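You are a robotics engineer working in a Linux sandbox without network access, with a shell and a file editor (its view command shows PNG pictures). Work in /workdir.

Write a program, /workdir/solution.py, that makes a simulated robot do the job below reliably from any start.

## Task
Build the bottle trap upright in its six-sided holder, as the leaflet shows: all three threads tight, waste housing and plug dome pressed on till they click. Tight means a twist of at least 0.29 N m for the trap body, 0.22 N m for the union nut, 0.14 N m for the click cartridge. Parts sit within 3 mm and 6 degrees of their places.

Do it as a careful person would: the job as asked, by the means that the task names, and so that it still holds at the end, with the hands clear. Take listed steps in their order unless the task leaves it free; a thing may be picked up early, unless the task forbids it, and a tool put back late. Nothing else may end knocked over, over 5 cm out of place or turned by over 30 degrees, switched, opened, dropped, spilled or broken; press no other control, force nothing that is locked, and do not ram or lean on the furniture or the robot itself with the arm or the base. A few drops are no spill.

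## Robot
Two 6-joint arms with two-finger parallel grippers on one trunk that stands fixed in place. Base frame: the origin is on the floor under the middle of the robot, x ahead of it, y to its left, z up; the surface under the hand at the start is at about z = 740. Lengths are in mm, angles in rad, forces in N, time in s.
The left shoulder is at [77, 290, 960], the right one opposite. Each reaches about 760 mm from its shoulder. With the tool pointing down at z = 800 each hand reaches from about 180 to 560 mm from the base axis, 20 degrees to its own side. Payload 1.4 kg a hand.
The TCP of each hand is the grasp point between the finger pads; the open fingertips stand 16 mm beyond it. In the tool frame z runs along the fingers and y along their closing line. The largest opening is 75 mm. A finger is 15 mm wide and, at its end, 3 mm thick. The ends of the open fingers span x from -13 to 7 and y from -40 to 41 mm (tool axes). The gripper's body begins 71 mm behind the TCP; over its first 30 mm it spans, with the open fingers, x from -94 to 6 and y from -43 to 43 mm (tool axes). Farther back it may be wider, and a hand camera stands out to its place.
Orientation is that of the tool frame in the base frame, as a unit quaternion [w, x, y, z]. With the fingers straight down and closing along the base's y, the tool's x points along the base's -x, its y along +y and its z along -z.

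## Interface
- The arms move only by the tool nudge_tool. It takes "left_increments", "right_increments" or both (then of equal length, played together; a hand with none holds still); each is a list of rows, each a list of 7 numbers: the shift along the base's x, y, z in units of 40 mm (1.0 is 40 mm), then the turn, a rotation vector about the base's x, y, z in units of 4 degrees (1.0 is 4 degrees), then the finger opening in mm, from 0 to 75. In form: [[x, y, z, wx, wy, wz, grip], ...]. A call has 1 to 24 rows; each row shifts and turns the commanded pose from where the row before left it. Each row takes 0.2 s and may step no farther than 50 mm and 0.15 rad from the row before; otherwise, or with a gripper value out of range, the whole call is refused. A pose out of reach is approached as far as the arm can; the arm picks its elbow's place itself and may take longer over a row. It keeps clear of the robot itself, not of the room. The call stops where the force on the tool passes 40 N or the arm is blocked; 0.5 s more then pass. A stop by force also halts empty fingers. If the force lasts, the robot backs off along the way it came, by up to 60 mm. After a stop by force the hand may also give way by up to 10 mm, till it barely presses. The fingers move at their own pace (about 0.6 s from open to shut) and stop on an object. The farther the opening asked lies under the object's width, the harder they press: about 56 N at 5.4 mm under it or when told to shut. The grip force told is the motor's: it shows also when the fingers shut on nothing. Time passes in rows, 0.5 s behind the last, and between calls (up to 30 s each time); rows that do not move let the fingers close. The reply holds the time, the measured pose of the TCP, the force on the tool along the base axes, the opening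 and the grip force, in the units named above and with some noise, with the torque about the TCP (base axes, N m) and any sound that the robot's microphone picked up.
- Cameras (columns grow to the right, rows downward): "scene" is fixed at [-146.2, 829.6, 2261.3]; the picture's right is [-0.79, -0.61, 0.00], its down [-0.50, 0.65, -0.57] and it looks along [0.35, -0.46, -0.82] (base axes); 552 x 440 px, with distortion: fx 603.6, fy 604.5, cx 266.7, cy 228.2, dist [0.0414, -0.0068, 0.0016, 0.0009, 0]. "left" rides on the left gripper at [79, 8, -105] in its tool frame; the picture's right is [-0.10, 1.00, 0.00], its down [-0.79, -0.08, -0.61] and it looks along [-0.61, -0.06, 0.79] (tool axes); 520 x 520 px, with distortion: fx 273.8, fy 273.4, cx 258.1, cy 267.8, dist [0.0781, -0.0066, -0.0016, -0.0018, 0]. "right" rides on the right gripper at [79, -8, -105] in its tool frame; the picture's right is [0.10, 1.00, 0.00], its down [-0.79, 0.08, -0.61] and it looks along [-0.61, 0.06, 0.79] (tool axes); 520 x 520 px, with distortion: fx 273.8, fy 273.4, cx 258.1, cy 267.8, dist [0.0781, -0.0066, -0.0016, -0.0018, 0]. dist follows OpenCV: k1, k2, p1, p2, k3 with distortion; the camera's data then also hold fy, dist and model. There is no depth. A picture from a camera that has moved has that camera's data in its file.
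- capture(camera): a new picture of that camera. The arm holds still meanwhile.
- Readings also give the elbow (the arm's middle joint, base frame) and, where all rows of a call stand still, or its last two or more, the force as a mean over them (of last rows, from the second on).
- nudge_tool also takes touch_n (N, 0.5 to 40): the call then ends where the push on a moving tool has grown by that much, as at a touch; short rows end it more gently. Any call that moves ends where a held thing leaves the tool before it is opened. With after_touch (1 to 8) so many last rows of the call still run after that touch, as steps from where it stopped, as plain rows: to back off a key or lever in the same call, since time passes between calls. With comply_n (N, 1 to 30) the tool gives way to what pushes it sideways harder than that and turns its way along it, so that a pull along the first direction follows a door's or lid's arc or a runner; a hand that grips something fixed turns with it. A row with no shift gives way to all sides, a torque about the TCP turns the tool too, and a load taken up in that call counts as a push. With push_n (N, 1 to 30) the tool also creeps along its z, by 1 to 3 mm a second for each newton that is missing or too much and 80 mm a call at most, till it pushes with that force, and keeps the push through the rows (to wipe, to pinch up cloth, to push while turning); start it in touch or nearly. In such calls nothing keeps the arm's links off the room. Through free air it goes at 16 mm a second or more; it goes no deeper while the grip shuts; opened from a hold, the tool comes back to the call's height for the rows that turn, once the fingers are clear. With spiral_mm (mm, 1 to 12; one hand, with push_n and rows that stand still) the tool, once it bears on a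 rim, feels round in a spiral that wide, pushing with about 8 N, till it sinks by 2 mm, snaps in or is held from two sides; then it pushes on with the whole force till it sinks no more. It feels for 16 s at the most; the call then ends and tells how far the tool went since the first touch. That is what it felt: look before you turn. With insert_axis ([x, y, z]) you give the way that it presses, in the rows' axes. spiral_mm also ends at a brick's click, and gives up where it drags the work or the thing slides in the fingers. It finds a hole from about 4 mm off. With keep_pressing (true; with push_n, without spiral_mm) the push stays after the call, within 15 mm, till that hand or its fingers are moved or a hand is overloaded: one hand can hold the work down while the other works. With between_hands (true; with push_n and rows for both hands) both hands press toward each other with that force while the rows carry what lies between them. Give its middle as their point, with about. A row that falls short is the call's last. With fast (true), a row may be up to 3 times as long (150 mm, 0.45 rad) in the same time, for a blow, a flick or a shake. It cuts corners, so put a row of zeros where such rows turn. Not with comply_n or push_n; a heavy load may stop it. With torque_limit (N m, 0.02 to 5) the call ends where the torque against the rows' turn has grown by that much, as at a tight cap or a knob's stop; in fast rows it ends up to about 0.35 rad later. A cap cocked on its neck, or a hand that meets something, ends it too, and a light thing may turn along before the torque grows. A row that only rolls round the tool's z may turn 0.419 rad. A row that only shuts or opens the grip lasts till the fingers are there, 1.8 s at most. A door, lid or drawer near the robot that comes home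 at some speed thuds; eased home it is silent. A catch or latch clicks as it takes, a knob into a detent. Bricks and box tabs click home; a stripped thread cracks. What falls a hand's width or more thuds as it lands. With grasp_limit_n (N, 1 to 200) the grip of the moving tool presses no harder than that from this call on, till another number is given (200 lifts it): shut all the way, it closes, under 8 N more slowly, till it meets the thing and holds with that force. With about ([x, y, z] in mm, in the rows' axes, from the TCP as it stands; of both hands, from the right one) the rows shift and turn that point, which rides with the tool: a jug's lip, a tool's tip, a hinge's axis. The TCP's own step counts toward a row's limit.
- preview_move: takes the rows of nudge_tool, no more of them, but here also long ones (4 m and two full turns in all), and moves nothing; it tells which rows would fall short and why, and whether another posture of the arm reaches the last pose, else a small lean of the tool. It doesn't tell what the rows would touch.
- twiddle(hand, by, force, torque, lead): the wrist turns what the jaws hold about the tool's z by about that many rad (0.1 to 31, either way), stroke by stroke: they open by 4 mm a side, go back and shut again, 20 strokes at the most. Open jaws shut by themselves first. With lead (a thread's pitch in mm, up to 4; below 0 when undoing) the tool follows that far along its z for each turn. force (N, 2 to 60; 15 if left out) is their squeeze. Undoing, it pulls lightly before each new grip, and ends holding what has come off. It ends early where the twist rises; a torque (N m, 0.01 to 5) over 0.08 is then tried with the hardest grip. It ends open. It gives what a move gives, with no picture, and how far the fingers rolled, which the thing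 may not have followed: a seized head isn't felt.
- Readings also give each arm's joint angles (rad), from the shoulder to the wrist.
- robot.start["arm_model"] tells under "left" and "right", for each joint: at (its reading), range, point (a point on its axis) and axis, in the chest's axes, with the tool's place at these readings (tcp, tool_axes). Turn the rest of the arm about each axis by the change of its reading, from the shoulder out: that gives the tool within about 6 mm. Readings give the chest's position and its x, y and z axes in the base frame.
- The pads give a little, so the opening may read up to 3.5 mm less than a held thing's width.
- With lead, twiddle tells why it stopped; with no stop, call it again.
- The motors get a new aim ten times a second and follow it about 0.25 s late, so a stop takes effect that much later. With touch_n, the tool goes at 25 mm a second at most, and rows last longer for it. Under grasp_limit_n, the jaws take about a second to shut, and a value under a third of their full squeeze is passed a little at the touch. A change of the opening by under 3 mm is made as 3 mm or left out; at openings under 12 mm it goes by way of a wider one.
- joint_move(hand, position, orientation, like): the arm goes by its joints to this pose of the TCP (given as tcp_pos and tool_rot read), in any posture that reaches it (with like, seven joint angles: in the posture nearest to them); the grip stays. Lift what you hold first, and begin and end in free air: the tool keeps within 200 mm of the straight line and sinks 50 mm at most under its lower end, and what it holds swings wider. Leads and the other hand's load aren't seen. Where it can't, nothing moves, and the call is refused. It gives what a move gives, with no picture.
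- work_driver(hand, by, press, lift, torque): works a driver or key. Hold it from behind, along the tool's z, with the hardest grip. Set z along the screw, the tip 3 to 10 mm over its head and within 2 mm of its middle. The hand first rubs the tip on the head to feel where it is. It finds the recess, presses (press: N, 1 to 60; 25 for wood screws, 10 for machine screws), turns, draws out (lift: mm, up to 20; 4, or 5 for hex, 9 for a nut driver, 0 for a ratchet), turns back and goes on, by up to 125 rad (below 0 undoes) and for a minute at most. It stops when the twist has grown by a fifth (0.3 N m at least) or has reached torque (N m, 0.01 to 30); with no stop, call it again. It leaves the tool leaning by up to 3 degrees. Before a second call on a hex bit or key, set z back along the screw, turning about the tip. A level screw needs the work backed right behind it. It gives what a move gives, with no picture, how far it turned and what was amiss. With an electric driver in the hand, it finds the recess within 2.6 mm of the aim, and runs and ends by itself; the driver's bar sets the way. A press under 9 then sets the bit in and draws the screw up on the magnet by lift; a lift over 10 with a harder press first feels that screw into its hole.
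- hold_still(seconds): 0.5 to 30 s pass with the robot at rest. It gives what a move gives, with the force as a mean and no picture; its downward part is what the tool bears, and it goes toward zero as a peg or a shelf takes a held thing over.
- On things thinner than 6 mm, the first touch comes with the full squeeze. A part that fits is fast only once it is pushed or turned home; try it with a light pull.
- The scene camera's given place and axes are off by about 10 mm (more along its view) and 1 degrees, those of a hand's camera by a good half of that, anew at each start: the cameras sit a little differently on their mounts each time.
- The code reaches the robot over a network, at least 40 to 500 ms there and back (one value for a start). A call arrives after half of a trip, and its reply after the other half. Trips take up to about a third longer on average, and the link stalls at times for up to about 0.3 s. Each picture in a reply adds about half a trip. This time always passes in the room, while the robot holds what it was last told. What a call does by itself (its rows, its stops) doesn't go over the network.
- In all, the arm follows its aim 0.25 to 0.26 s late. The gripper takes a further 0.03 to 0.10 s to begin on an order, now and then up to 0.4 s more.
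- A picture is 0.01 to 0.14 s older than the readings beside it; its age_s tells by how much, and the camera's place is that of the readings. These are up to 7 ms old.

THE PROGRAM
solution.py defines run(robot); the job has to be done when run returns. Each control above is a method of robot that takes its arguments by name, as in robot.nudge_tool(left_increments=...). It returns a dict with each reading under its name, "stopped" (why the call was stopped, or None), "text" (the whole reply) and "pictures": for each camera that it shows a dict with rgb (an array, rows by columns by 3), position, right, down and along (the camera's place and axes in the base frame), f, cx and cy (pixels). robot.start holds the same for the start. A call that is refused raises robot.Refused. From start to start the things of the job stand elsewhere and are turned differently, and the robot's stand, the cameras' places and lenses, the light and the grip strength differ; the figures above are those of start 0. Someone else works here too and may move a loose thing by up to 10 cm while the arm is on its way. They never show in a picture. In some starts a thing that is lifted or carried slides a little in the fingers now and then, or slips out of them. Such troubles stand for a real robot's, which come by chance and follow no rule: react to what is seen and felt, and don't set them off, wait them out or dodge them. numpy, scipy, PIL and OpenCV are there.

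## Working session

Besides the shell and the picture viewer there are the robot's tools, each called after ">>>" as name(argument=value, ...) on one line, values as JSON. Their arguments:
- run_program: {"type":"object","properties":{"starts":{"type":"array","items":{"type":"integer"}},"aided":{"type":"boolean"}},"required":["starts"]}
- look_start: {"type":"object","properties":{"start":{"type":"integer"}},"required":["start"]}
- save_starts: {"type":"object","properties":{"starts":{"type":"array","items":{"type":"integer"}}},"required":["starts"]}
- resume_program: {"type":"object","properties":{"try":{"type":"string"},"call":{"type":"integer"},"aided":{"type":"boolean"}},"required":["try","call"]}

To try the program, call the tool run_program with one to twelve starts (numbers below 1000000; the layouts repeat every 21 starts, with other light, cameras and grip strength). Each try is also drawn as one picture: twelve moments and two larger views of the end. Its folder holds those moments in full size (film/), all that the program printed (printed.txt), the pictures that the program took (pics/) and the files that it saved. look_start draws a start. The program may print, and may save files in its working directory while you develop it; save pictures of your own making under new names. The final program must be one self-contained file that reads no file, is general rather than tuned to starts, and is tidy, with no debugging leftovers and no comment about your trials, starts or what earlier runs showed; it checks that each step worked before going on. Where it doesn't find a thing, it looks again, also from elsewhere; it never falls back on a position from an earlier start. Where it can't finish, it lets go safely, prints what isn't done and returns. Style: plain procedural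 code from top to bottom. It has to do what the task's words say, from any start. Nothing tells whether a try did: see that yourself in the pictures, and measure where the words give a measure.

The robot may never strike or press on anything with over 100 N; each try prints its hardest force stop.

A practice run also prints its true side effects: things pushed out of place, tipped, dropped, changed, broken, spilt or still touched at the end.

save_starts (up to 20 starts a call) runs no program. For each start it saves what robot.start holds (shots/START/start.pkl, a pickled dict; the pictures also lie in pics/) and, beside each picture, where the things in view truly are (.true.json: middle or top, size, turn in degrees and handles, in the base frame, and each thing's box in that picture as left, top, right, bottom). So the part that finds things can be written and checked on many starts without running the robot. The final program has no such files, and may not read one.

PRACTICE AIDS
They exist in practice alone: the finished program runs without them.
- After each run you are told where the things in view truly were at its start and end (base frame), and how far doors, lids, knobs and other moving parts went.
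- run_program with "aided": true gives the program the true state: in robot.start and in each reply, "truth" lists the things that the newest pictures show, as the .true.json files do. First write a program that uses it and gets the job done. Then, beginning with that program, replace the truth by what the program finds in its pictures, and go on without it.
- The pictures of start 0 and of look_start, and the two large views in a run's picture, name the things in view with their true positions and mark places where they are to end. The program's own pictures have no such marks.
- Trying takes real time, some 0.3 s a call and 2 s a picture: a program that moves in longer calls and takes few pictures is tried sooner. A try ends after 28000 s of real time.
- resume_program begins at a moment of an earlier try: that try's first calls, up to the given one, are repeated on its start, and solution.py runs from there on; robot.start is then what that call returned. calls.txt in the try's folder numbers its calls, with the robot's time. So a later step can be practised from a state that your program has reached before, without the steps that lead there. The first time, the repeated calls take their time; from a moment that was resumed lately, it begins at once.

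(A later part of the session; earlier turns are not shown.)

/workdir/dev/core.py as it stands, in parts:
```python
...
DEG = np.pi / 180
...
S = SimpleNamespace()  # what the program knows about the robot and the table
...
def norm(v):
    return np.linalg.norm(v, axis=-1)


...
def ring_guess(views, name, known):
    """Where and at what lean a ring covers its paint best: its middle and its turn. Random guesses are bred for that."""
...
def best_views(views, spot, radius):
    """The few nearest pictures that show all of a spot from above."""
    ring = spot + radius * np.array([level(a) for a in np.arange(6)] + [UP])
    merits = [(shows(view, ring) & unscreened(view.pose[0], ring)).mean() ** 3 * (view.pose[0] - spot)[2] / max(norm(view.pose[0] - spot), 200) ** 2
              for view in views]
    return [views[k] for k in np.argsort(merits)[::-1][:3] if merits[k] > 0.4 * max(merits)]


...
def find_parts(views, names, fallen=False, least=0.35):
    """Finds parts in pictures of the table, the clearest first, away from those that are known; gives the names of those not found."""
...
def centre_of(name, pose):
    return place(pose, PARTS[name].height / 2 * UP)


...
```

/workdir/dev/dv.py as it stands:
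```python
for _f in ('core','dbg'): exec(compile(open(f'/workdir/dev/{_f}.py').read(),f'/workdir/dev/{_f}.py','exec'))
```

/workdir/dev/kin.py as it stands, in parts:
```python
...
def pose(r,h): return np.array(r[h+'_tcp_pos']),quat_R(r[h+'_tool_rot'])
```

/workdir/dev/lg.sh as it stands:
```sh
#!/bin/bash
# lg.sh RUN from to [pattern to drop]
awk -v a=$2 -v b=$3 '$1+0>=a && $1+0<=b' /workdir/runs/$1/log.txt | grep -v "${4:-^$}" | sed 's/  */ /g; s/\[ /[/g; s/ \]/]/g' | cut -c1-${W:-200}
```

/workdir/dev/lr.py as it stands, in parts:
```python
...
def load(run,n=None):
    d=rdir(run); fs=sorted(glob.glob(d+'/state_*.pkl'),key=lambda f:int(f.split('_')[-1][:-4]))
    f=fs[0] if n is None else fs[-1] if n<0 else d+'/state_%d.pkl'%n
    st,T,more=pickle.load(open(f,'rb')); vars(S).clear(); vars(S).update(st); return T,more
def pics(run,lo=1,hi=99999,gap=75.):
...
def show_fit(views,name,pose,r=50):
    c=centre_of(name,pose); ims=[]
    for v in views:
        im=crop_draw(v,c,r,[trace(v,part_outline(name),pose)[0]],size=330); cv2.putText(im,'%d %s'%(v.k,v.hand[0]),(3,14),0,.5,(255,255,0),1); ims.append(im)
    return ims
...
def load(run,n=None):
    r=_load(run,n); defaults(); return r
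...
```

```bash
cd /workdir/dev; cat src/90_steps.py
```

```text
# ---------------------------------------------------------------- the steps of the job

def loose_parts():
    return [name for name in PARTS if name not in S.built and name not in [held.name for held in S.hold.values()]]


def survey():
    """Learns the arms' errors and where everything is."""
    for hand in SIDE:
        park(hand)
    if not any(find_workplace([look("scene")]) > 0.4 for _ in range(3)):
        raise Trouble("the holder isn't to be seen")
    views = []
    for hand in SIDE:
        views += calibrate(hand)
        park(hand)
    views += look_round()
    for view in views:
        locate_view(view)
    find_leaflet(views)
    missing = find_parts(views, list(PARTS))
    if missing:
        views += look_round(views)
        missing = find_parts(views, missing)
        find_parts(views, missing, fallen=True)
    S.unseen, S.lost_at = False, S.fixed["holder"][0]


def rise_clear(hand):
    """Draws a hand back and up from the table."""
    for _ in range(4):
        pose = backed(aim(hand), 40)
        if aim(hand)[0][2] < TABLE + 130 and slack(hand, pose, JOINT_LOW[2]) > 0.02:
            go_straight(hand, pose)


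def find_closely(name, views, least):
    """Finds a fallen part in some pictures, and adds nearer ones of where it seems to be till it stays there; tells whether it does."""
    spots = []
    while len(spots) < 4 and not find_parts(views, [name], True, least if spots else 0.33):
        spot = centre_of(name, S.places[name])
        if any(norm(spot - earlier) < 30 for earlier in spots):
            return True
        del S.places[name]
        spots.append(spot)
        for _ in range(2):
            views.append(view_of(spot, 240, views))
    return False


def find_again(name, foot):
    """Looks for a part that isn't where it was: close by, then farther round, then on all the table."""
    S.places.pop(name, None)
    S.last_foot.setdefault(name, foot)
    for hand in SIDE:
        rise_clear(hand)
    S.unseen, S.lost_at, views = True, np.array([*foot[:2], TABLE]), []
    for spots in ([S.lost_at] * 2, [S.lost_at + 110 * level(a) for a in np.arange(4) * np.pi / 2]):
        for spot in spots:
            views.append(view_of(spot, 300, views))
        if find_closely(name, views, 0.45):
            break
    else:
        views += look_round(views)
        if not find_closely(name, views, 0.35) and name in find_parts(views, loose_parts(), True):
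            raise Trouble(f"the {name} isn't to be found")
    S.unseen, pose = False, S.places[name]
    if name == "tube" and (S.last_foot[name] - centre_of(name, pose))[:2] @ pose[1][:2, 2] > 0 and not standing(pose):
        S.places[name] = compose(pose, (PARTS[name].height * UP, rx(np.pi)))  # its ends look alike, but it topples away from its foot


def lift(hand):
    """Lifts the held part off the table, or clear of the tower."""
    pose = compose(here(hand), S.hold[hand].pose)
    low = place(pose, PARTS[S.hold[hand].name].radius * CIRCLE)[:, 2].min()
    top = max(at[0][2] + top_of(name) for name, at in tower())
    shift_by(hand, (15 + max(top - low, 0) * over_holder(pose)) * UP, 8)


def take(name, hand, way):
    """Picks a resting part up; tells whether that worked, and else notes where the part now is."""
    hold, (width, _, aside) = grasp(name, *way), PARTS[name].grips[way[0]]
    park(OTHER[hand])
    S.grip[hand], S.watcher = opening_for(name, way[0]), None
    S.tried.append(compose(grounded(name, S.places[name]), hold))
    travel(hand, backed(S.tried[-1]))
    for within in (14, 4, 4, 4):
        before = S.places[name]
        fit = see_resting(look(hand), name, before, within)
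        if fit.support < (0.3 if within > 4 else 0.15):
            find_again(name, before[0])
            return False
        S.places[name], goal = fit.pose, compose((fit.pose[0] + headroom(name, fit.pose), fit.pose[1]), hold)
        if within > 4:
            balls, nearest = hand_balls(hand, S.grip[hand]), surroundings(obstacles([name]))
            if not merit(hand, compose(grounded(name, fit.pose), hold), balls, nearest, 4.5, 0.5):
                return False
            go_straight(hand, backed(goal, 30))
            go_straight(hand, goal, 10)
        settle(hand, goal)
        if norm(here(hand)[0] - goal[0]) > 6:
            go_straight(hand, backed(here(hand)))
            return False
        if within == 4 and norm(fit.pose[0] - before[0]) < 2:
            break
    seen = compose(invert(here(hand)), fit.pose)[0]
    set_grip(hand, 0, grasp_limit_n=12 if aside else PARTS[name].squeeze)
    if not max(width - 5, 1.2) < S.gap[hand] < width + 4:
        let_loose(hand, opening_for(name, way[0]))
        return False
    at, R = invert(hold if aside else grasp(name, *way[:3]))
    S.hold[hand] = SimpleNamespace(name=name, way=way, width=min(width, S.gap[hand]), rest=S.places.pop(name), pose=(np.array([seen[0], at[1], seen[2]]), R))
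    S.last_foot.pop(name, None)
    lift(hand)
    go_straight(hand, backed(aim(hand), 40))
    view = look(hand)
    fit = see_held(view, name)
    if fit.support > 0.33 and not way[3]:
        S.hold[hand].pose = compose(invert(view.tool), fit.pose)
    return True


def let_go(hand, pose, strained=True):
    """Opens the fingers on a part that will rest at a pose, and draws them back."""
    held = S.hold.pop(hand)
    S.places[held.name] = pose
    let_loose(hand, 14 if by_wall(held.name) else opening_for(held.name, held.way[0]), strained)


def put_down(hand, pose):
    """Sets the held part down on the table."""
    name = S.hold[hand].name
    at, R = compose(pose, invert(S.hold[hand].pose))
    park(OTHER[hand])
    travel(hand, (at + 40 * UP, R))
    start = at + 10 * UP, R
    go_straight(hand, start, 8)
    settle(hand, start)
    lower(hand, start, UP, 14, 8)
    let_go(hand, pose)
    fit = see_resting(look(hand), name, pose, 20)
    if fit.support > 0.33:
        S.places[name] = fit.pose


def shift_part(name):
    """Puts a part where there is room to take it well; tells whether that worked."""
    options = pick_options(name)
    plan = best_move(name, options)
    if not plan[0]:
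        S.lost_at = S.places.pop(name)[0]
        raise Trouble(f"the {name} is out of reach")
    _, hand, way, pose = plan
    if not take(name, hand, way):
        return False
    put_down(hand, pose)
    if PARTS[name].height < 30 and not standing(pose):  # on its edge, a flat part may tip over
        find_again(name, pose[0])
    return True


def fetch(name):
    """Takes a part in such a way that it can be put in its place; gives the hand and the part's turn there."""
    shifts = 0
    for _ in range(8):
        worth, *plan = plan_direct(name, pick_options(name))
        if worth <= (0.3, 0.1, 0.0)[min(shifts, 2)]:
            shifts += shift_part(name)
        elif take(name, *plan[:2]):
            return plan[0], plan[2]
    raise Trouble(f"the {name} can't be picked up")


def put_in(name, hand, yaw):
    """Brings the held part over the one that it goes on and lowers it till it rests there; a ring stays just above, to be dropped."""
    part = PARTS[name]
    top = top_of(part.mate) + (PARTS[part.mate].seat if part.mate in PARTS else 0)
    above, depth = max(rise(name), top - part.seat) + 20, top - part.seat - part.let_go
    at, R = compose(seat_pose(name, yaw, above), invert(S.hold[hand].pose))
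    travel(hand, (at + 14 * UP, R))
    go_straight(hand, (at, R), 5)
    down = at - (above - part.let_go) * UP, R
    watch(OTHER[hand], place(S.fixed["holder"], top * UP), [(at, R), down, backed(down)])
    if depth < 0:
        line_up(name, hand, yaw, -depth, 0.7, 10)
        return
    for trial in range(7):
        (at, R), axis = line_up(name, hand, yaw, 4, 0.8, 5)
        start = at + 2 * axis + (0.4 + 0.2 * trial) * (trial > 1) * level(2.4 * trial), R
        steer(hand, start, 3)
        settle(hand, start)
        at, R = aim(hand)
        if lower(hand, start, axis, depth + 2, 2 + part.free) > depth - 1:
            return
        go_straight(hand, (at + 8 * axis, R), 5)
    raise Trouble(f"the {name} doesn't go on the {part.mate}")


def see_seated(name, hand):
    """Measures a part in the tower: the fit, with how far it is off its place and how it leans. A ring may be wedged or hang on the rim."""
    part, pose = PARTS[name], S.places[name]
    guesses, anchor = [pose], part.height / 2
    views, _ = look_at_tower(hand, [(name, pose)])
    if by_wall(name):
        views = [stencil(view, PATCHES[name][0]) for view in views]
        guesses += [(pose[0] + above * UP + aside * low, turn(np.cross(UP, low) * lean * DEG) @ pose[1])
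                    for aside, above, lean, count in HANGS[name] for low in map(level, np.arange(count) * 2 * np.pi / count)]
    fit = see_in_tower(views, name, guesses, anchor, [], upright_spread(name, *((1.5, 3) if by_wall(name) else (3, 2))))
    fit.miss, fit.lean = fit.point - place(seat_pose(name), anchor * UP), fit.pose[1][:, 2] * [1, 1, 0]
    fit.centred = fit.support > 0.26 and norm(fit.miss[:2]) < (2.8 if by_wall(name) else 5)
    return fit


def press_ring(name, hand, low):
    """Presses a ring down with the open fingers, one on its high side and one on its low side, toward which it is shifted by low."""
    part, choices = PARTS[name], []
    opening, seated = 2 * part.grips[0][2] - 2.4, seat_pose(name)[0] + part.height * UP + low
    nearest, balls = surroundings(obstacles([name, part.mate])), hand_balls(hand, opening)
    for aside in np.arange(0, 360, 10) * DEG:
        for tilt in (12, 22, 30, 43, 56):
            R = tool(bearing(low) + aside, tilt * DEG)
            pose = seated - R @ (FINGER[3] * [1, 0, 1]), R
            choices.append((merit(hand, pose, balls, nearest, elbow=BENT_ELBOW) * (0.1 + np.sin(aside) ** 2) * np.cos(tilt * DEG), pose))
    worth, (at, R) = max(choices, key=lambda choice: choice[0])
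    if worth:
        S.grip[hand], depth = opening, rise(name) + 3
        start = at + depth * UP + close_in(hand, (at + depth * UP, R), [(name, S.places[name])]), R
        lower(hand, start, UP, depth, 4)
        steer(hand, start)
        go_straight(hand, backed(aim(hand)), 10)


def flatten_ring(name, hand):
    """Presses a ring down that is wedged on its way."""
    for aside in (0.8, 1.5, 2.2):
        fit = see_seated(name, hand)
        if not fit.centred or fit.miss[2] < 2.7:
            break
        press_ring(name, hand, aside * unit(fit.lean))


def check_seat(name, hand, above=0.0):
    """Tells whether a part sits at most so far over its place, looking again from elsewhere if it doesn't seem to; gives the best fit too."""
    fits, play = [], 3 if by_wall(name) else 1
    for trial in range(4):
        if trial:
            hand = S.watcher or hand
            watch(OTHER[hand], centre_of(name, S.places[name]), [aim(hand)])
        fits.append(see_seated(name, hand))
        fit = fits[-1]
        if fit.centred and fit.miss[2] < above + 2.7 * play and norm(fit.lean) < 6 * DEG * play:
            return True, fit
    return False, max(fits, key=lambda fit: fit.support)


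def make_way():
    """Moves the later parts that can't stay where they are."""
    for name in loose_parts()[1:]:
        for _ in range(4):
            if not in_the_way(name) or shift_part(name):
                break


def build_in(name):
    """Puts a part in its place, and presses it home if it is to click."""
    for lost in loose_parts():
        if lost not in S.places:
            find_again(lost, S.lost_at)
    make_way()
    hand, yaw = fetch(name)
    put_in(name, hand, yaw)
    if name in CLICKS and not any(press(hand, most) for most in (28, 34)):
        raise Trouble(f"the {name} doesn't click")
    above = PARTS[name].let_go * (name in THREADS)
    let_go(hand, seat_pose(name, yaw, above), not by_wall(name))
    S.built.append(name)
    if by_wall(name):
        flatten_ring(name, hand)
    sits, fit = check_seat(name, hand, above + 2.5 * (name == "strainer"))  # the cartridge will draw the strainer down
    if not sits:
        S.built.remove(name)
        S.places[name], S.lost_at = fit.pose, S.fixed["holder"][0]
        if fit.support < 0.35:
            del S.places[name]
        raise Trouble(f"the {name} doesn't sit in its place")


def tighten(name):
    """Screws a part tight with the nearer hand."""
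    near = min(SIDE, key=lambda hand: norm(S.fixed["holder"][0] - shoulder(hand)))
    S.watcher = None
    park(OTHER[near])
    if name == "cartridge":
        park(near)
        brace(OTHER[near])
    screw(name, near)
    free_hands()
    S.places[name] = seat_pose(name)[0], S.places[name][1]
    if not check_seat(name, near)[0]:
        raise Trouble(f"the {name} isn't screwed home")


def free_hands():
    """Puts back what the hands carry, and lets go of what they grip."""
    for hand in SIDE:
        if hand in S.hold:
            S.command[hand] = S.read[hand]
            lift(hand)
            put_down(hand, S.hold[hand].rest)
        elif not S.grip[hand]:
            let_loose(hand, 70)


def persist(tries, step, *name):
    """Does a step; where it goes wrong, frees the hands and begins it again."""
    for left in range(tries)[::-1]:
        try:
            free_hands()
            return step(*name)
        except (Trouble, S.robot.Refused) as trouble:
            S.command = dict(S.read)
            if not left:
                raise
            print(f"{trouble}: trying again")


def run(robot):
    begin(robot)
    to_do = list(PARTS)
    try:
        persist(3, survey)
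        for name in PARTS:
            persist(6, build_in, name)
            if name in THREADS:
                persist(4, tighten, name)
            to_do.remove(name)
    except (Trouble, robot.Refused) as trouble:
        print(f"Stopped, as {trouble}. Not done: {', '.join(to_do)}")
    try:
        free_hands()
        for hand in SIDE:
            park(hand)
    except (Trouble, robot.Refused) as trouble:
        print(f"The hands aren't put away, as {trouble}")
    if not to_do:
        print("The trap is built.")
```

```bash
cd /workdir/dev; cat src/70_grasp.py; sed -n 1,80p src/75_handle.py
```

```text
# ---------------------------------------------------------------- choosing grasps

PAD = np.array([-2.0, 0.0, 8.0])  # the point of the finger pads that is put on a part's axis


def backs_down(name, zone, tilt):
    """How far the fingers' backs reach down past their tips, over the body's shoulder."""
    return 22 * np.tan(np.clip(-tilt - 33 * DEG, 0, 1)) * (name == "body" and not zone)


def grasp(name, zone, heading, tilt, roll=0.0):
    """The tool's pose in a part's frame. Rolled by a quarter turn, it takes a flange by its faces."""
    R, (_, height, aside) = tool(heading, tilt), PARTS[name].grips[zone]
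    pad = PAD + [0, 0, (2, 2, 5)[zone] * (name == "cartridge")]
    tips = (FINGER[2:5] * [1, 0, 1] - pad) @ R[2]
    height += backs_down(name, zone, tilt)
    if abs(roll) > 1:
        point = height * UP - aside * level(heading)
    elif R[2, 2] > 0.05 and name not in LYING:
        point = (min(height + 14, PARTS[name].height - 1.5) - tips.max()) * UP
    else:
        point = (height - tips.min()) * UP + aside * R[:, 1]
    return point - R @ rz(roll) @ pad, R @ rz(roll)


def opening_for(name, zone):
    leaning = by_wall(name) and name in S.places and not standing(S.places[name])
    return min(PARTS[name].grips[zone][0] + (10 if leaning else 18), 75)


def by_wall(name):
    return PARTS[name].grips[0][2] != 0


def standing(pose):
    return pose[1][2, 2] > 0.8


def upside_down(pose):
    return pose[1][2, 2] < -0.8


def centre_of(name, pose):
    return place(pose, PARTS[name].height / 2 * UP)


def headroom(name, pose):
    """How much higher than from the rack's rails a flat ring is taken at this pose, so that the fingertips stay off the ground."""
    tips = PARTS[name].grips[0][1]
    return (PARTS[name].height / 4 - tips) * UP * (tips < 0 and standing(pose) and ground_under(pose[0]) < TABLE + 10)


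def grounded(name, pose):
    """The pose at which a resting part is taken, raised if it seems to reach into the table."""
    part = PARTS[name]
    least = part.height / 2 if abs(pose[1][2, 2]) > 0.9 else min(part.lying, part.radius * norm(pose[1][:2, 2]))
    return pose[0] + max(TABLE + least - centre_of(name, pose)[2], 0) * UP + headroom(name, pose), pose[1]


def backed(pose, distance=50.0):
    """The pose from which the hand comes in to this one."""
    return pose[0] - distance * unit(pose[1][:, 2] - 0.4 * UP), pose[1]


def grasps(name, pose):
    """Ways to hold a part that rests at this pose: (zone, heading, tilt, roll) in its own frame."""
    zones = [zone for zone, grip in enumerate(PARTS[name].grips) if not grip[2]]
    if standing(pose) or upside_down(pose) or by_wall(name):
        zones, flip = (zones, 180) if upside_down(pose) else (range(1 + by_wall(name)), 0)
        leans = [(zone, tilt - flip, 0) for zone in zones for tilt in (-24, -12, 0, 12, 22, 30, 37, 43, 48, 52, 56, 61)]
        leans += [(2, 68, roll) for roll in (-90, 90) if name == "strainer" and standing(pose)]
        return [(zone, heading, tilt * DEG, roll * DEG) for heading in np.arange(0, 360, 15) * DEG for zone, tilt, roll in leans]
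    below = bearing(-pose[1][2])
    return [(zone, below + slope * DEG + (tilt < 0) * np.pi, tilt * DEG, roll * DEG) for zone in zones
            for slope in (0, -12, 12, -24, 24) for tilt in (*range(42, 143, 6), *range(-138, -37, 6))
            for roll in ((0, -16, 16) if name == "cartridge" else (0,))]


def merit(hand, pose, balls, nearest, brush=0.0, elbow=0.6):
    """How comfortably a hand gets to a pose and away again, if it may seem to brush things by so much; zero where it can't."""
    ease = min(slack(hand, pose, elbow), 0.4)
    if ease < 0.03 or slack(hand, backed(pose), elbow) < 0.03:
        return 0.0
    room = min(nearest(arm_balls(hand, at, balls)) for at in (pose, backed(pose, 20), backed(pose)))
    return np.interp(room, [-brush, 0, 0.8, 4], [0, 0.3 * (brush > 0), 0.6, 1]) * (ease / 0.4) ** 0.5 * (1 - 0.8 * abs(pose[1][2, 1]))


def pick_options(name, turn_of=None):
    """The grasps that can be made on a resting part, the best first: (merit, hand, way)."""
    pose, options = grounded(name, S.places[name]), []
    nearest, itself = surroundings(obstacles([name], turn_of)), surroundings(part_blocks(name, (np.zeros(3), np.eye(3))), False)
    for hand in SIDE:
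        for zone, (width, _, aside) in enumerate(PARTS[name].grips):
            balls, shut = hand_balls(hand, opening_for(name, zone)), hand_balls(hand, width + 3)
            for way in (way for way in grasps(name, pose) if way[0] == zone and backs_down(name, zone, way[2]) < 7):
                at = compose(pose, grasp(name, *way))
                worth = merit(hand, at, balls, nearest, 2.5)
                if worth and (aside or itself(np.c_[place(grasp(name, *way[:3]), shut[:, :3]), shut[:, 3]]) > 0):
                    straight = 0.7 + 0.3 * np.cos(bearing(at[1][:, 1]) - bearing(at[0] - shoulder(hand)) - np.pi / 2)
                    tries = sum(norm(at[0] - old[0]) < 30 and np.trace(at[1].T @ old[1]) > 2.85 for old in S.tried)
                    awkward = way[3] or zone > 1 or backs_down(name, zone, way[2])
                    options.append((worth * straight * 0.6 ** tries * (0.5 if awkward else 1), hand, way))
    return sorted(options, reverse=True)


def rise(name):
    """How far above its seat a part is clear of those before it."""
    return max([HOLDER_TOP] + [PARTS[other].seat + PARTS[other].height for other in parts_before(name)]) - PARTS[name].seat


def seat_chooser(name):
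    """A function that tells, for a grasp, how well the part can be brought to its seat and by which turn: (merit, yaw)."""
    nearest, known = surroundings(obstacles([name, "holder"] if name == "cup" else [name], name)), {}

    def best_turn(hand, way):
        zone, heading, tilt, roll = way
        width, _, aside = PARTS[name].grips[zone]
        if zone and not aside or roll or not 0 <= tilt < (45 if name in CLICKS else 92) * DEG:
            return 0.0, 0.0
        hold, balls = grasp(name, *way), hand_balls(hand, width + 10, 7)
        outward = bearing(S.fixed["holder"][0] - shoulder(hand)) - bearing(S.fixed["holder"][1][:, 0]) - heading
        best = 0.0, 0.0
        for yaw in {"cup": np.arange(6) * 60 * DEG, "body": [OUTLET]}.get(name, outward + np.array([0, -20, 20, -45, 45, -70, 70]) * DEG):
            worth = merit(hand, compose(seat_pose(name, yaw, PARTS[name].let_go + 3), hold), balls, nearest, elbow=BENT_ELBOW)
            if worth and slack(hand, compose(seat_pose(name, yaw, rise(name) + 25), hold)) > 0.05:
                lean = 1 - 0.5 * abs(tilt - (12 if aside else 30) * DEG)
                best = max(best, (worth * lean * (0.55 + 0.45 * np.cos(yaw - outward)), yaw))
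        return best

    def choose(hand, way):
        key = hand, way[0], *way[2:], {"cup": round(wrap(way[1], 60 * DEG), 2), "body": way[1]}.get(name)
        if key not in known:
            known[key] = way[1], *best_turn(hand, way)
        heading, worth, yaw = known[key]
        return worth, yaw + heading - way[1]
    return choose


def plan_direct(name, options):
    """The best of some grasps for taking a part straight to its seat: (merit, hand, way, yaw). The cup has to stand to show its turn."""
    if name == "cup" and not standing(S.places[name]):
        return (0,)
    choose = seat_chooser(name)
    return max(((worth * at_seat, hand, way, yaw) for worth, hand, way in options for at_seat, yaw in [choose(hand, way)]), default=(0,))


def stands_up(name, way):
    """Whether a resting part that is taken in this way is put down upright."""
    rising = S.places[name][1][2, 2]
    if name in ("cup", "body"):
        return rising > -0.8 and abs(way[2]) < 75 * DEG
    return by_wall(name) or rising > (0.25 if PARTS[name].height < 30 else 0.8)


def laid_down(name, way, spot, yaw):
    """A resting part's pose when it is put on the bare table, upright or else on its side."""
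    pose, part = S.places[name], PARTS[name]
    R = swing(np.sin(way[2]) * level(way[1]), -UP) if upside_down(pose) else pose[1]
    if stands_up(name, way):
        return np.array([*spot, TABLE]), rz(yaw) @ swing(R[:, 2], UP) @ R
    slope, height = (0, part.radius) if name == "strainer" else (part.slope, part.lying)
    R = rz(yaw) @ swing(R[:, 2], level(bearing(R[:, 2])) - np.tan(slope) * UP) @ R
    return np.array([*spot, TABLE + height]) - part.height / 2 * R[:, 2], R


def plan_move(name, options):
    """The best way to put a part where it can be taken better: (merit, hand, way, new pose)."""
    pose, now, then = S.places[name], obstacles([name]), obstacles([name], name)
    near_now, near_then, clear, choose = surroundings(now), surroundings(then), surroundings(now + then, False), seat_chooser(name)
    size = np.hypot(PARTS[name].radius, PARTS[name].height / 2 * (not standing(pose)))
    spots = [(x, y) for x in range(240, 580, 40) for y in range(-480, 481, 40) if clear(np.array([[x, y, TABLE + 15, size]])) > 25
             and (np.abs(place(invert(S.fixed["holder"]), [x, y, TABLE])[:2]) < BENCH_HALF).all()]
    flat = laid_down(name, options[0][2], spots[0], 0)
    halfway = name == "body" and not standing(flat)  # it will have to be stood up next
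    finals = [(float(0 < way[2] < 67 * DEG and not way[0]) if halfway else choose(hand, way)[0], hand, way) for hand in SIDE for way in grasps(name, flat)
              if not upside_down(pose) and abs((flat[1] @ grasp(name, *way)[1])[2, 1]) < 0.1]
    finals = [final for final in finals if final[0] > 0.5 * max(finals)[0]] or options
    random, balls, best = np.random.default_rng(0), {}, (0,)

    def worth_at(staged, option, nearest):
        worth, hand, way = option
        if (hand, way[0]) not in balls:
            balls[hand, way[0]] = hand_balls(hand, opening_for(name, way[0]))
        return worth * merit(hand, compose(grounded(name, staged), grasp(name, *way)), balls[hand, way[0]], nearest, 4)

    for _ in range(2500):
        first = options[int(random.random() ** 2 * len(options))]
        staged = laid_down(name, first[2], spots[random.integers(len(spots))], random.uniform(-np.pi, np.pi))
        ease = worth_at(staged, first, near_now)
        if ease * (max(finals)[0] + 0.02) > best[0]:
            later = max(worth_at(staged, finals[k], near_then) for k in random.integers(len(finals), size=6))
            roomy = min(clear(np.array([[*centre_of(name, staged), size]])), 70) / 70
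            near = np.exp(-((norm((centre_of(name, staged) - shoulder(first[1]))[:2]) - 370) / 200) ** 2)
            best = max(best, (ease * (later + 0.02 * near) * roomy, *first[1:], staged), key=lambda plan: plan[0])
    return best


def best_move(name, options):
    """A move as plan_move gives it: one that stands the part up, if that can be done well."""
    best = (0,)
    for upright in True, False:
        ways = [option for option in options if stands_up(name, option[2]) == upright]
        if ways and best[0] < 0.15:
            best = max(best, plan_move(name, ways), key=lambda plan: plan[0])
    return best


def in_the_way(name):
    """Whether a part should be moved before its turn: it has rolled against something, or the trap would bar it."""
    pose = S.places[name]
    if name == "cartridge" and surroundings(obstacles([name, "rack", "leaflet"]), False)(part_balls(name, pose)) < 4:
        return bool(pick_options(name))
    if norm((centre_of(name, pose) - S.fixed["holder"][0])[:2]) > 160:
        return False
    now, then = (max(pick_options(name, turn_of), default=(0,))[0] for turn_of in (None, name))
    return then < 0.4 and now > 1.5 * then
# ---------------------------------------------------------------- taking and bringing parts

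# Parts that may stand askew in the tower: a height on the part, how far that point strays, and by how many degrees the part leans.
PLAY_IN_TOWER = {"tube": (25, 0.8, 1.1), "cartridge": (58, 2.5, 2)}
# How a ring may be caught on its way down: how far aside and above its seat, at what lean in degrees, and in how many directions that is tried.
HANGS = {"seal": [(1, 7, 11, 12), (5, 7, 23, 12), (10, 4.5, 45, 20)], "gasket": [(1, 2.5, 4, 12), (5, 2.5, 8.5, 12)]}


def spread_in(axes, shifts, turns):
    """The covariance of a pose that may stray by so much along and about some axes."""
    both = np.kron(np.eye(2), axes)
    return both @ np.diag(np.r_[shifts, np.array(turns) * DEG] ** 2) @ both.T


def steer(hand, goal, step=5.0):
    """Goes straight to a pose, allowing for how far the tool now trails its command."""
    (at, R), command = here(hand), aim(hand)
    return go_straight(hand, (command[0] + goal[0] - at, goal[1] @ R.T @ command[1]), step)


def settle(hand, goal, within=(0.5, 0.5, 0.8), tries=6):
    """Corrects the command till the readings say that the tool is at the goal."""
    for _ in range(tries):
        (at, R), command = here(hand), aim(hand)
        if norm((goal[0] - at) / within) < 1 or norm(command[0] - at) > 6:
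            break
        if follow(hand, [(command[0] + 0.6 * (goal[0] - at), turn(0.4 * turn_vector(goal[1] @ R.T)) @ command[1])])["stopped"]:
            break


def over_holder(pose):
    return bool(norm((pose[0] - S.fixed["holder"][0])[:2]) < 20)


def see_resting(view, name, pose, within):
    """Finds a resting part near a pose."""
    plumb = abs(pose[1][2, 2]) > 0.995
    turns = [0.3, 0.3, 8 if name in ("cup", "body") else 0.01] if plumb else [3, 3, 8]
    angles = (0, -20, 20, -10, 10, 30) if within > 4 and (name in ("cup", "body") or not plumb) else (0,)
    anchor = PARTS[name].height / 2
    guesses = [(centre_of(name, pose), rz(a * DEG) @ pose[1]) for a in angles]
    outline = part_outline(name, screens(name, []) * over_holder(pose), pose, anchor)
    fit = locate([view], outline, guesses, spread_in(np.eye(3), [within / 2, within / 2, 2], turns))
    fit.pose = place(fit.pose, -anchor * UP), fit.pose[1]
    return fit


def slid_guesses(pose, tool_pose, angles):
    """A held part's pose when it has swung between the finger pads by each of some angles."""
    pivot = place(tool_pose, PAD)
    return [(pivot + R @ (pose[0] - pivot), R @ pose[1]) for R in (turn(a * DEG * tool_pose[1][:, 1]) for a in angles)]


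def see_held(view, name):
    """Finds a part between the fingers: where it should be, unless it clearly has slid."""
    pose, outline = compose(view.tool, S.hold[view.hand].pose), part_outline(name)
    loose = 3 if by_wall(name) else 0.3
    kept = locate([view], outline, [pose], spread_in(view.tool[1], [1, loose / 3, 1], [loose / 2] * 3))
    slid = locate([view], outline, slid_guesses(pose, view.tool, (0, -7, 7)), spread_in(view.tool[1], [5, loose, 5], [loose, 5, loose]))
    return slid if slid.support > kept.support + 0.08 else kept


def top_of(name):
    return PARTS[name].height if name in PARTS else HOLDER_TOP


def tower():
    return [("holder", S.fixed["holder"])] + [(name, S.places[name]) for name in S.built]


def screens(name, others):
    """The parts at the tower that may hide some of the named one."""
    return [entry for entry in dict(tower() + list(others)).items() if entry[0] not in (name, "holder")]


def register(view, others):
    """Corrects a picture's camera by where it shows the tower, past other parts; gives the correction."""
    braced = not S.grip[OTHER[view.hand]] and OTHER[view.hand] not in S.hold
    firm = [entry for entry in tower() if entry[0] not in ("tube", "washer", "nut" if braced else "cartridge", *dict(others))]
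    top = place(firm[-1][1], top_of(firm[-1][0]) * UP)
```

```bash
cd /workdir/dev; cat lr.py; cat t45.py; cat src/46_parts.py; ls ../runs/078_start139 | head -30; ls ../runs/078_start139/pics | head -50; ls ../runs/079_start132/pics | head -50
```

```text
exec(open('dv.py').read())
import glob, json, time
SHORT={'trap cup':'cup','cup seal':'seal','trap body':'body','dip tube':'tube','cone washer':'washer','union nut':'nut','waste housing':'housing','basin gasket':'gasket','waste strainer':'strainer','click cartridge':'cartridge','plug dome':'dome'}
H={**{k:(520,100,0) for k in (2,4,9,10,11,14,15,19)},7:(520,50,0),**{k:(520,0,0) for k in (0,1,12,17)},6:(520,-50,0),8:(520,-100,0),18:(520,-100,0),5:(520,-300,0),13:(570,-150,0),**{k:(514.2,-228.6,-45) for k in (3,16,20)}}
def rdir(run): return glob.glob(f'/workdir/runs/{run}')[0]
def load(run,n=None):
    d=rdir(run); fs=sorted(glob.glob(d+'/state_*.pkl'),key=lambda f:int(f.split('_')[-1][:-4]))
    f=fs[0] if n is None else fs[-1] if n<0 else d+'/state_%d.pkl'%n
    st,T,more=pickle.load(open(f,'rb')); vars(S).clear(); vars(S).update(st); return T,more
def pics(run,lo=1,hi=99999,gap=75.):
    views=[]; S.gap={h:gap for h in SIDE}
    calls=[int(l.split()[0]) for l in open(rdir(run)+'/calls.txt') if 'capture' in l]
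    fs=[f for f in sorted(glob.glob(rdir(run)+'/pics/*.png'),key=lambda f:int(f.split('/')[-1].split('_')[0])) if int(f.split('/')[-1].split('_')[0])]
    for k,f in zip(calls[len(calls)-len(fs):],fs):
        cam=f[:-4].split('_')[-1]
        if lo<=k<=hi and cam in SIDE:
            j=json.load(open(f[:-4]+'.json')); j['rgb']=cv2.imread(f)[...,::-1].copy(); views.append(make_view(j,cam)); views[-1].k=k
    return views
def recal():
    S.errors={h:ERROR_USUAL.copy() for h in SIDE}; S.world*=0
    for _ in range(6): update_errors()
def show_fit(views,name,pose,r=50):
    c=centre_of(name,pose); ims=[]
    for v in views:
        im=crop_draw(v,c,r,[trace(v,part_outline(name),pose)[0]],size=330); cv2.putText(im,'%d %s'%(v.k,v.hand[0]),(3,14),0,.5,(255,255,0),1); ims.append(im)
    return ims
def defaults():
    for k,v in dict(motor={},trail={h:0. for h in SIDE},tried=[],last_foot={},given_mount=OLD_MOUNT).items():
        if not hasattr(S,k): setattr(S,k,v)
_load=load
def load(run,n=None):
    r=_load(run,n); defaults(); return r
def replay(run,start,hi=119):
    """redo the calibration from a run's pictures"""
    st=load_start(start); begin(FakeRobot(st))
    f=sorted(glob.glob(rdir(run)+'/pics/*scene.png'))[-1]; j=json.load(open(f[:-4]+'.json')); j['rgb']=cv2.imread(f)[...,::-1].copy()
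    find_workplace([make_view(j)]); V=pics(run,3,hi)
    for h in SIDE: measure_mount([v for v in V if v.hand==h][:6])
    for v in V: locate_view(v); learn_from(v)
    for v in V: locate_view(v)
    return V
import sys; A=sys.argv[1:]; sys.argv=sys.argv[:1]
exec(open('t36.py').read().split("if __name__")[0])
F=[]; _fr=fit_resting
def fit_resting(views,name,spot,turns,*a):
    f=_fr(views,name,spot,turns,*a); F.append(f); return f
for i,c in enumerate(c for c in cases(('060_*','055_*','052_*','068_*')) if c.name in RINGS):
    if i%2!=int(A[0]): continue
    for e in c.ends[:2]:
        load(c.run,c.k); S.places.pop(c.name,None); V=pics(c.run,c.k+1,e); t=time.time(); F.clear()
        m=find_parts(V,[c.name],True); G=sorted([f for f in F if f.score],key=lambda f:-f.score)
        print(c.run,c.k,c.name,len(V),'tilt',int(c.t[3]),'MISS' if m else '',' | '.join('%.2f s%.2f d%.0f t%.0f'%(f.score,f.share,norm(centre_of(c.name,f.pose)[:2]-c.t[:2]),np.arccos(f.pose[1][2,2].clip(-1,1))/DEG) for f in G[:5]),'(%d, %.0fs)'%(len(F),time.time()-t),flush=True)
# ---------------------------------------------------------------- the parts, in the leaflet's order

def part(profile, grips, squeeze, mate, seat, let_go=0.0, lying=None, slope=0.0, free=0.0):
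    """Describes a part.

    grips: (width, height that the fingertips go down to, distance from the axis); squeeze: the grip in N; mate: what it goes on;
    seat: its foot's height in the trap; let_go: how far above that it is let go; lying: its middle's height when it lies on its side;
    free: how far it goes down past its mate's top before the fit gets close.
    """
    radius = max(corner[0] for corner in profile)
    return SimpleNamespace(pieces=[turned(profile)], grips=[(*grip, 0)[:3] for grip in grips], squeeze=squeeze, mate=mate, seat=seat,
                           let_go=let_go, lying=lying or radius, slope=slope, free=free, height=max(corner[1] for corner in profile), radius=radius)


PARTS = {
    "cup": part([(0, 0, 0), (22, 0, 0), (22, 14, 0), (28, 19, 0), (28, 44, 1), (24.45, 44, 0), (24.45, 57.3, 0), (23.5, 58, 0),
                 (21.25, 58, 1), (21.25, 15, 0), (0, 15, 0)], [(56, 24)], 30, "holder", 8),
    "seal": part([(25.35, 1, 0), (26.1, 0, 0), (29, 0, 0), (30, 1, 0), (30, 3, 0), (29, 4, 0), (26.1, 4, 0), (25.35, 3, 0)],
                 [(4.6, -1.5, 27.7), (4.6, -1.5, -27.7)], 12, "cup", 52, 17),
    "body": part([(26.1, 0, 1), (29.7, 0, 1), (29.7, 14, 0), (28.1, 14, 0), (28.1, 53, 1), (25, 56, 1), (20.5, 56, 0), (20.5, 70, 0),
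                  (19.5, 72, 0), (17.65, 72, 1), (17.65, 20, 0), (26.1, 20, 0)], [(41, 58), (60, 9)], 40, "cup", 56, 6, 28.3, 0.04),
    "tube": part([(14, 0, 0), (15.4, 0, 0), (16, 0.8, 0), (16, 99.2, 0), (15.4, 100, 0), (14, 100, 1)], [(32, 74), (32, 15), (32, 42)], 30, "body", 84),
    "washer": part([(16.7, 0, 1), (18.9, 0, 1), (20.5, 8, 1), (16.4, 8, 1)], [(41, -2)], 22, "tube", 128, 3),
    "nut": part([(21.5, 0, 1), (25.8, 0, 1), (25.8, 21, 0), (24, 24, 1), (16.7, 24, 1), (16.7, 21, 0), (21.5, 21, 0)], [(52, 5)], 30, "tube", 116, 6, free=18),
    "housing": part([(16.5, 0, 1), (21.1, 0, 1), (21.1, 19.3, 0), (24.1, 22, 0), (24.1, 40, 0), (29, 40, 0), (29, 44, 1), (21.5, 44, 0),
                     (21.5, 47.6, 0), (20.3, 49, 0), (18.65, 49, 1), (18.65, 20, 0), (0, 20, 0), (0, 19, 0), (16.5, 19, 0)], [(58, 33), (42, 2)], 200, "tube", 168, 1, 25.4, -0.19),
    "gasket": part([(22, 0, 0), (29, 0, 1), (29, 7, 0), (28, 8, 0), (22.8, 8, 0), (22, 7.2, 0)], [(7, 2.5, 25.5), (7, 2.5, -25.5)], 12, "housing", 212, 7.5),
    "strainer": part([(4.5, 0, 0), (16.3, 0, 0), (17.85, 1.5, 0), (17.85, 18, 0), (30, 18, 0), (29.25, 20.2, 1), (18, 22, 1),
                      (15.6, 18, 1), (15.6, 2, 0), (4.5, 2, 0)], [(60, 11), (36, 1), (5, 20, 26)], 25, "housing", 201, 12, 20, -0.58),
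    "cartridge": part([(0, 0, 0), (3, 0, 0), (3.75, 1, 0), (3.75, 18, 0), (10.9, 18, 1), (10.9, 50, 1), (4.1, 50, 0), (4.1, 57.3, 0),
                       (3.3, 58, 0), (0, 58, 0)], [(22, 40), (22, 30), (22, 36)], 30, "strainer", 186, 5, free=18),
    "dome": part([(0, 0, 0), (12.3, 0, 1), (12.3, 9, 1), (29, 9, 1), (28.2, 16.4, 1), (21, 19.2, 0), (11, 21.3, 0), (0, 22, 0)],
                 [(58, 5)], 200, "cartridge", 236, 1),
}
PARTS["body"].pieces.append(turned([(13.15, 20, 0), (15.8, 20, 0), (15.8, 47, 1), (13.15, 47, 1)], (np.array([0, 0, 35.0]), ry(np.pi / 2))))
CLICKS = "housing", "dome"
RINGS = "seal", "washer", "gasket"
LYING = "body", "cartridge"  # these are laid out on their sides
OUTLET = -84 * DEG  # the body's turn on the holder as it is put on; two turns and a little more bring its outlet to the right
CUP_FOOT = 45.0, 14.0  # across flats, height


def foot_edges(eye):
    """The edges of the cup's six-sided foot that face the eye."""
    corners = hexagon(CUP_FOOT[0])
    points, tangents = prism_edges(corners, 0, CUP_FOOT[1], eye, 3, rim_only=True)
    heights = np.arange(1.0, CUP_FOOT[1], 1.5)
    upright = np.array([[*corner, z] for corner in corners for z in heights])
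    low = points[:, 2] < 1
    return np.vstack([points[low], upright]), np.vstack([tangents[low], np.tile(UP, (len(upright), 1))])


def part_outline(name, others=(), pose=(np.zeros(3), np.eye(3)), anchor=0.0, spacing=3.0):
    """The outline of a part or the holder at a pose, less what it and other parts (name, pose) hide.

    It is given about the point at the height anchor on the part's axis.
    """
    pieces = PARTS[name].pieces if name in PARTS else []
    covers = [piece for other, at in others for piece in shifted(PARTS[other].pieces, compose(invert(pose), at))]

    def solid(points):
        found = inside([*pieces, *covers], points)
        if name == "cup":
            found |= (across_flats(points) < CUP_FOOT[0] - 0.6) & (np.abs(points[..., 2] - CUP_FOOT[1] / 2) < CUP_FOOT[1] / 2 - 0.2)
            if "holder" in S.fixed and norm((pose[0] - S.fixed["holder"][0])[:2]) < 20:
                found |= holder_solid(place(compose(invert(S.fixed["holder"]), pose), points))
        return found

    def outline(eye):
        eye = eye + anchor * UP
        curves = [turned_edges(piece, eye, spacing) for piece in pieces] or [holder_outline(eye)]
        if name == "cup":
            above = curves[0][0][:, 2] > CUP_FOOT[1] + 0.5
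            curves = [(curves[0][0][above], curves[0][1][above]), foot_edges(eye)]
        points, tangents = unhidden(curves, eye, solid, 100)
        return points - anchor * UP, tangents
    return outline
calls.txt
film
film.png
log.txt
pics
printed.txt
rec.pkl
solution.py
state_668.pkl
719_right.json
719_right.png
722_right.json
722_right.png
724_right.json
724_right.png
726_right.json
726_right.png
728_left.json
728_left.png
730_right.json
730_right.png
732_right.json
732_right.png
734_left.json
734_left.png
736_left.json
736_left.png
738_left.json
738_left.png
740_left.json
740_left.png
742_left.json
742_left.png
744_left.json
744_left.png
746_right.json
746_right.png
748_left.json
748_left.png
750_right.json
750_right.png
753_right.json
753_right.png
755_right.json
755_right.png
757_right.json
757_right.png
759_right.json
759_right.png
761_right.json
761_right.png
763_right.json
763_right.png
765_right.json
765_right.png
768_right.json
768_right.png
770_right.json
770_right.png
1123_left.json
1123_left.png
1125_right.json
1125_right.png
1127_right.json
1127_right.png
1129_left.json
1129_left.png
1131_left.json
1131_left.png
1133_left.json
1133_left.png
1135_right.json
1135_right.png
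1137_left.json
1137_left.png
1139_left.json
1139_left.png
1141_left.json
1141_left.png
1143_left.json
1143_left.png
1145_right.json
1145_right.png
1147_right.json
1147_right.png
1149_left.json
1149_left.png
1151_right.json
1151_right.png
1153_right.json
1153_right.png
1155_right.json
1155_right.png
1157_right.json
1157_right.png
1159_right.json
1159_right.png
1161_right.json
1161_right.png
1163_right.json
1163_right.png
1165_right.json
1165_right.png
1167_right.json
1167_right.png
1170_left.json
1170_left.png
1172_left.json
1172_left.png
```

```bash
cd /workdir/dev; W=170 ./lg.sh 078_start139 668 730 | head -70; grep -n capture ../runs/078_start139/calls.txt | tail -30 | head -5; cat t35.py; cat t36.py
```

```text
 668 ===== build_in washer t1221 cpu1
 668 FIND AGAIN washer [362. -204. 740.] T[washer [364.0, -198.0] yaw -154.0 tilt 90 z [734.0, 787.0]]
 672 found 2 missing ['washer'] washer 0.26
 680 found 6 missing ['washer'] washer 0.28
 712 found 22 missing [] washer 0.48[364. -198. 760.]
 717 found 24 missing ['washer'] washer 0.27
 717 found 24 missing ['washer'] washer 0.27 nut 0.69[431. 258. 750.] housing 0.73[435. 155. 763.] gasket 0.66[467. -11. 744.] strainer 0.73[401. -448. 752.] cartridge 0.
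 717 TROUBLE the washer isn't to be found
 717 Traceback (most recent call last):
 717 END t1329 cpu115 T[cup [570.0, -150.0] yaw -32.0 tilt 0 z [748.0, 806.0]] T[seal [570.0, -151.0] yaw -22.0 tilt 0 z [792.0, 796.0]] T[body [570.0, -159.0] yaw -91.0 
658:658 1205.3 s capture
660:660 1208.6 s capture
662:662 1212.0 s capture
664:664 1215.4 s capture
666:666 1219.2 s capture
exec(open('lr.py').read())
import sys
# t35.py RUN state x,y,z r k k k ... : raw crops round a point
run,st=sys.argv[1],int(sys.argv[2]); c=np.array(list(map(float,sys.argv[3].split(',')))); r=float(sys.argv[4]); ks=list(map(int,sys.argv[5:]))
load(run,st)
V=[v for v in pics(run,min(ks),max(ks)) if v.k in ks]; ims=[]
for v in V:
    im=crop_draw(v,c,r,[],size=400); cv2.putText(im,'%d %s'%(v.k,v.hand[0]),(3,14),0,.5,(255,255,0),1); ims.append(im)
while len(ims)%4: ims.append(0*ims[0])
cv2.imwrite('a.png',np.vstack([np.hstack(ims[k:k+4]) for k in range(0,len(ims),4)])[...,::-1])
exec(open('lr.py').read())
import sys,re
def cases(pats=('060_*','055_*','052_*')):
    out=[]
    for pat in pats:
      for d in sorted(glob.glob('/workdir/runs/'+pat)):
        run=d.split('/')[-1]; L=open(d+'/log.txt').read().split('\n')
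        for i,l in enumerate(L):
            if 'FIND AGAIN' in l and ('dropped' in L[i-2] or 'slipped' in L[i-2]):
                k=int(l.split()[0]); name=l.split()[3]
                near=np.array(re.search(r'\[([^\]]*)\]',l).group(1).split(),float)
                ends=[int(m.split()[0]) for m in L[i+1:i+5] if m.split()[1:2]==['found']]
                later=[m for m in L[i+1:] if 'T[%s '%name in m]
                t=re.search(r'T\[\w+ \[(.*?), (.*?)\] yaw (.*?) tilt (.*?) z \[(.*?), (.*?)\]',later[0] if later else l)
                out.append(SimpleNamespace(run=run,k=k,name=name,near=near,ends=sorted(set(ends)),t=np.array(t.groups(),float)))
    return out
if __name__=='__main__':
    ims=[]
    for c in cases():
        if '%s:%d'%(c.run[-2:],c.k) in sys.argv[1:]:
            load(c.run,c.k); V=pics(c.run,c.k+1,c.ends[-1]); mid=np.r_[c.t[:2],c.t[4:].mean()]
            print(c.run,c.name,c.near,c.t,[v.k for v in V])
            for v in ([v for v in V if shows(v,mid[None])[0]]+V)[:3]:
                im=crop_draw(v,mid,80,[],size=260); cv2.putText(im,'%s %d'%(c.run[-2:],v.k),(3,14),0,.5,(255,255,0),1); ims.append(im)
    while len(ims)%6: ims.append(0*ims[0])
    cv2.imwrite('a.png',np.vstack([np.hstack(ims[k:k+6]) for k in range(0,len(ims),6)])[...,::-1])
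```

```bash
cd /workdir/dev; export OMP_NUM_THREADS=1; cat > t60.py <<'EOF'
exec(open('lr.py').read())
import sys
F=[]; _fr=fit_resting
def fit_resting(views,name,spot,turns,*a):
    f=_fr(views,name,spot,turns,*a); f.spot=spot; f.a=a; F.append(f); return f
ims=[]
for run,st,name,truth,ends in (('078_start139',668,'washer',[364,-198,761],(672,680,712,717)),('079_start132',1062,'gasket',[345,236,769],(1066,1074,1105,1110))):
  for e in ends:
    load(run,st); S.places.pop(name,None); V=pics(run,st+1,e); F.clear(); truth=np.array(truth,float)
    m=find_parts(V,[name],True); G=sorted([f for f in F if f.score],key=lambda f:-f.score)
    print(run,e,len(V),m,[v.k for v in best_views(V,truth,25)],' | '.join('%.2f d%.0f t%.0f'%(f.score,norm(centre_of(name,f.pose)-truth),np.arccos(f.pose[1][2,2].clip(-1,1))/DEG) for f in G[:5]),flush=True)
    mid,R=ring_guess(V,name,list(S.places)[:-1] if not m else list(S.places)); print('   guess',mid.round(),R[:,2].round(2))
    if e in ends[2:]:
        B=best_views(V,truth,25); r=show_fit(B,name,G[0].pose,45); ims+=r+[0*r[0]]*(3-len(r))
cv2.imwrite('a.png',np.vstack([np.hstack(ims[k:k+3]) for k in range(0,len(ims),3)])[...,::-1])
EOF
python3 t60.py
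```

```text
078_start139 672 2 ['washer'] [672, 670] 0.26 d21 t180 | 0.26 d21 t180 | 0.25 d8 t159 | 0.25 d8 t159 | 0.23 d18 t0
   guess [ 351. -188.  781.] [-0.13 -0.47  0.87]
078_start139 680 6 ['washer'] [674, 672, 670] 0.29 d6 t21 | 0.16 d9 t158 | 0.15 d16 t0 | 0.11 d16 t180 | 0.06 d19 t144
   guess [ 368. -216.  748.] [0.23 0.54 0.81]
078_start139 712 22 [] [674, 672, 670] 0.56 d1 t92 | 0.43 d1 t90 | 0.29 d6 t21 | 0.18 d15 t0 | 0.16 d12 t159
   guess [ 363. -198.  761.] [ 0.34 -0.94  0.04]
078_start139 717 24 ['washer'] [715, 717, 674] 0.26 d7 t21 | 0.26 d7 t21 | 0.17 d14 t158 | 0.17 d14 t159 | 0.16 d19 t0
   guess [ 368. -216.  749.] [0.27 0.59 0.76]
079_start132 1066 2 ['gasket'] [1066] 
   guess [ 535. -286.  925.] [ 0.41 -0.9   0.14]
079_start132 1074 6 ['gasket'] [1074] 0.06 d48 t67
   guess [323. 279. 758.] [ 0.54 -0.75  0.39]
079_start132 1105 21 [] [1078, 1086, 1076] 0.43 d2 t90 | 0.24 d7 t22 | 0.23 d7 t22 | 0.13 d28 t0 | 0.13 d28 t0
   guess [345. 236. 768.] [-0.98 -0.18  0.04]
079_start132 1110 24 ['gasket'] [1110, 1108, 1078] 0.14 d12 t20 | 0.14 d12 t20 | 0.06 d34 t26 | 0.03 d26 t0 | 0.03 d26 t0
   guess [365. 249. 747.] [ 0.13 -0.42  0.9 ]
```

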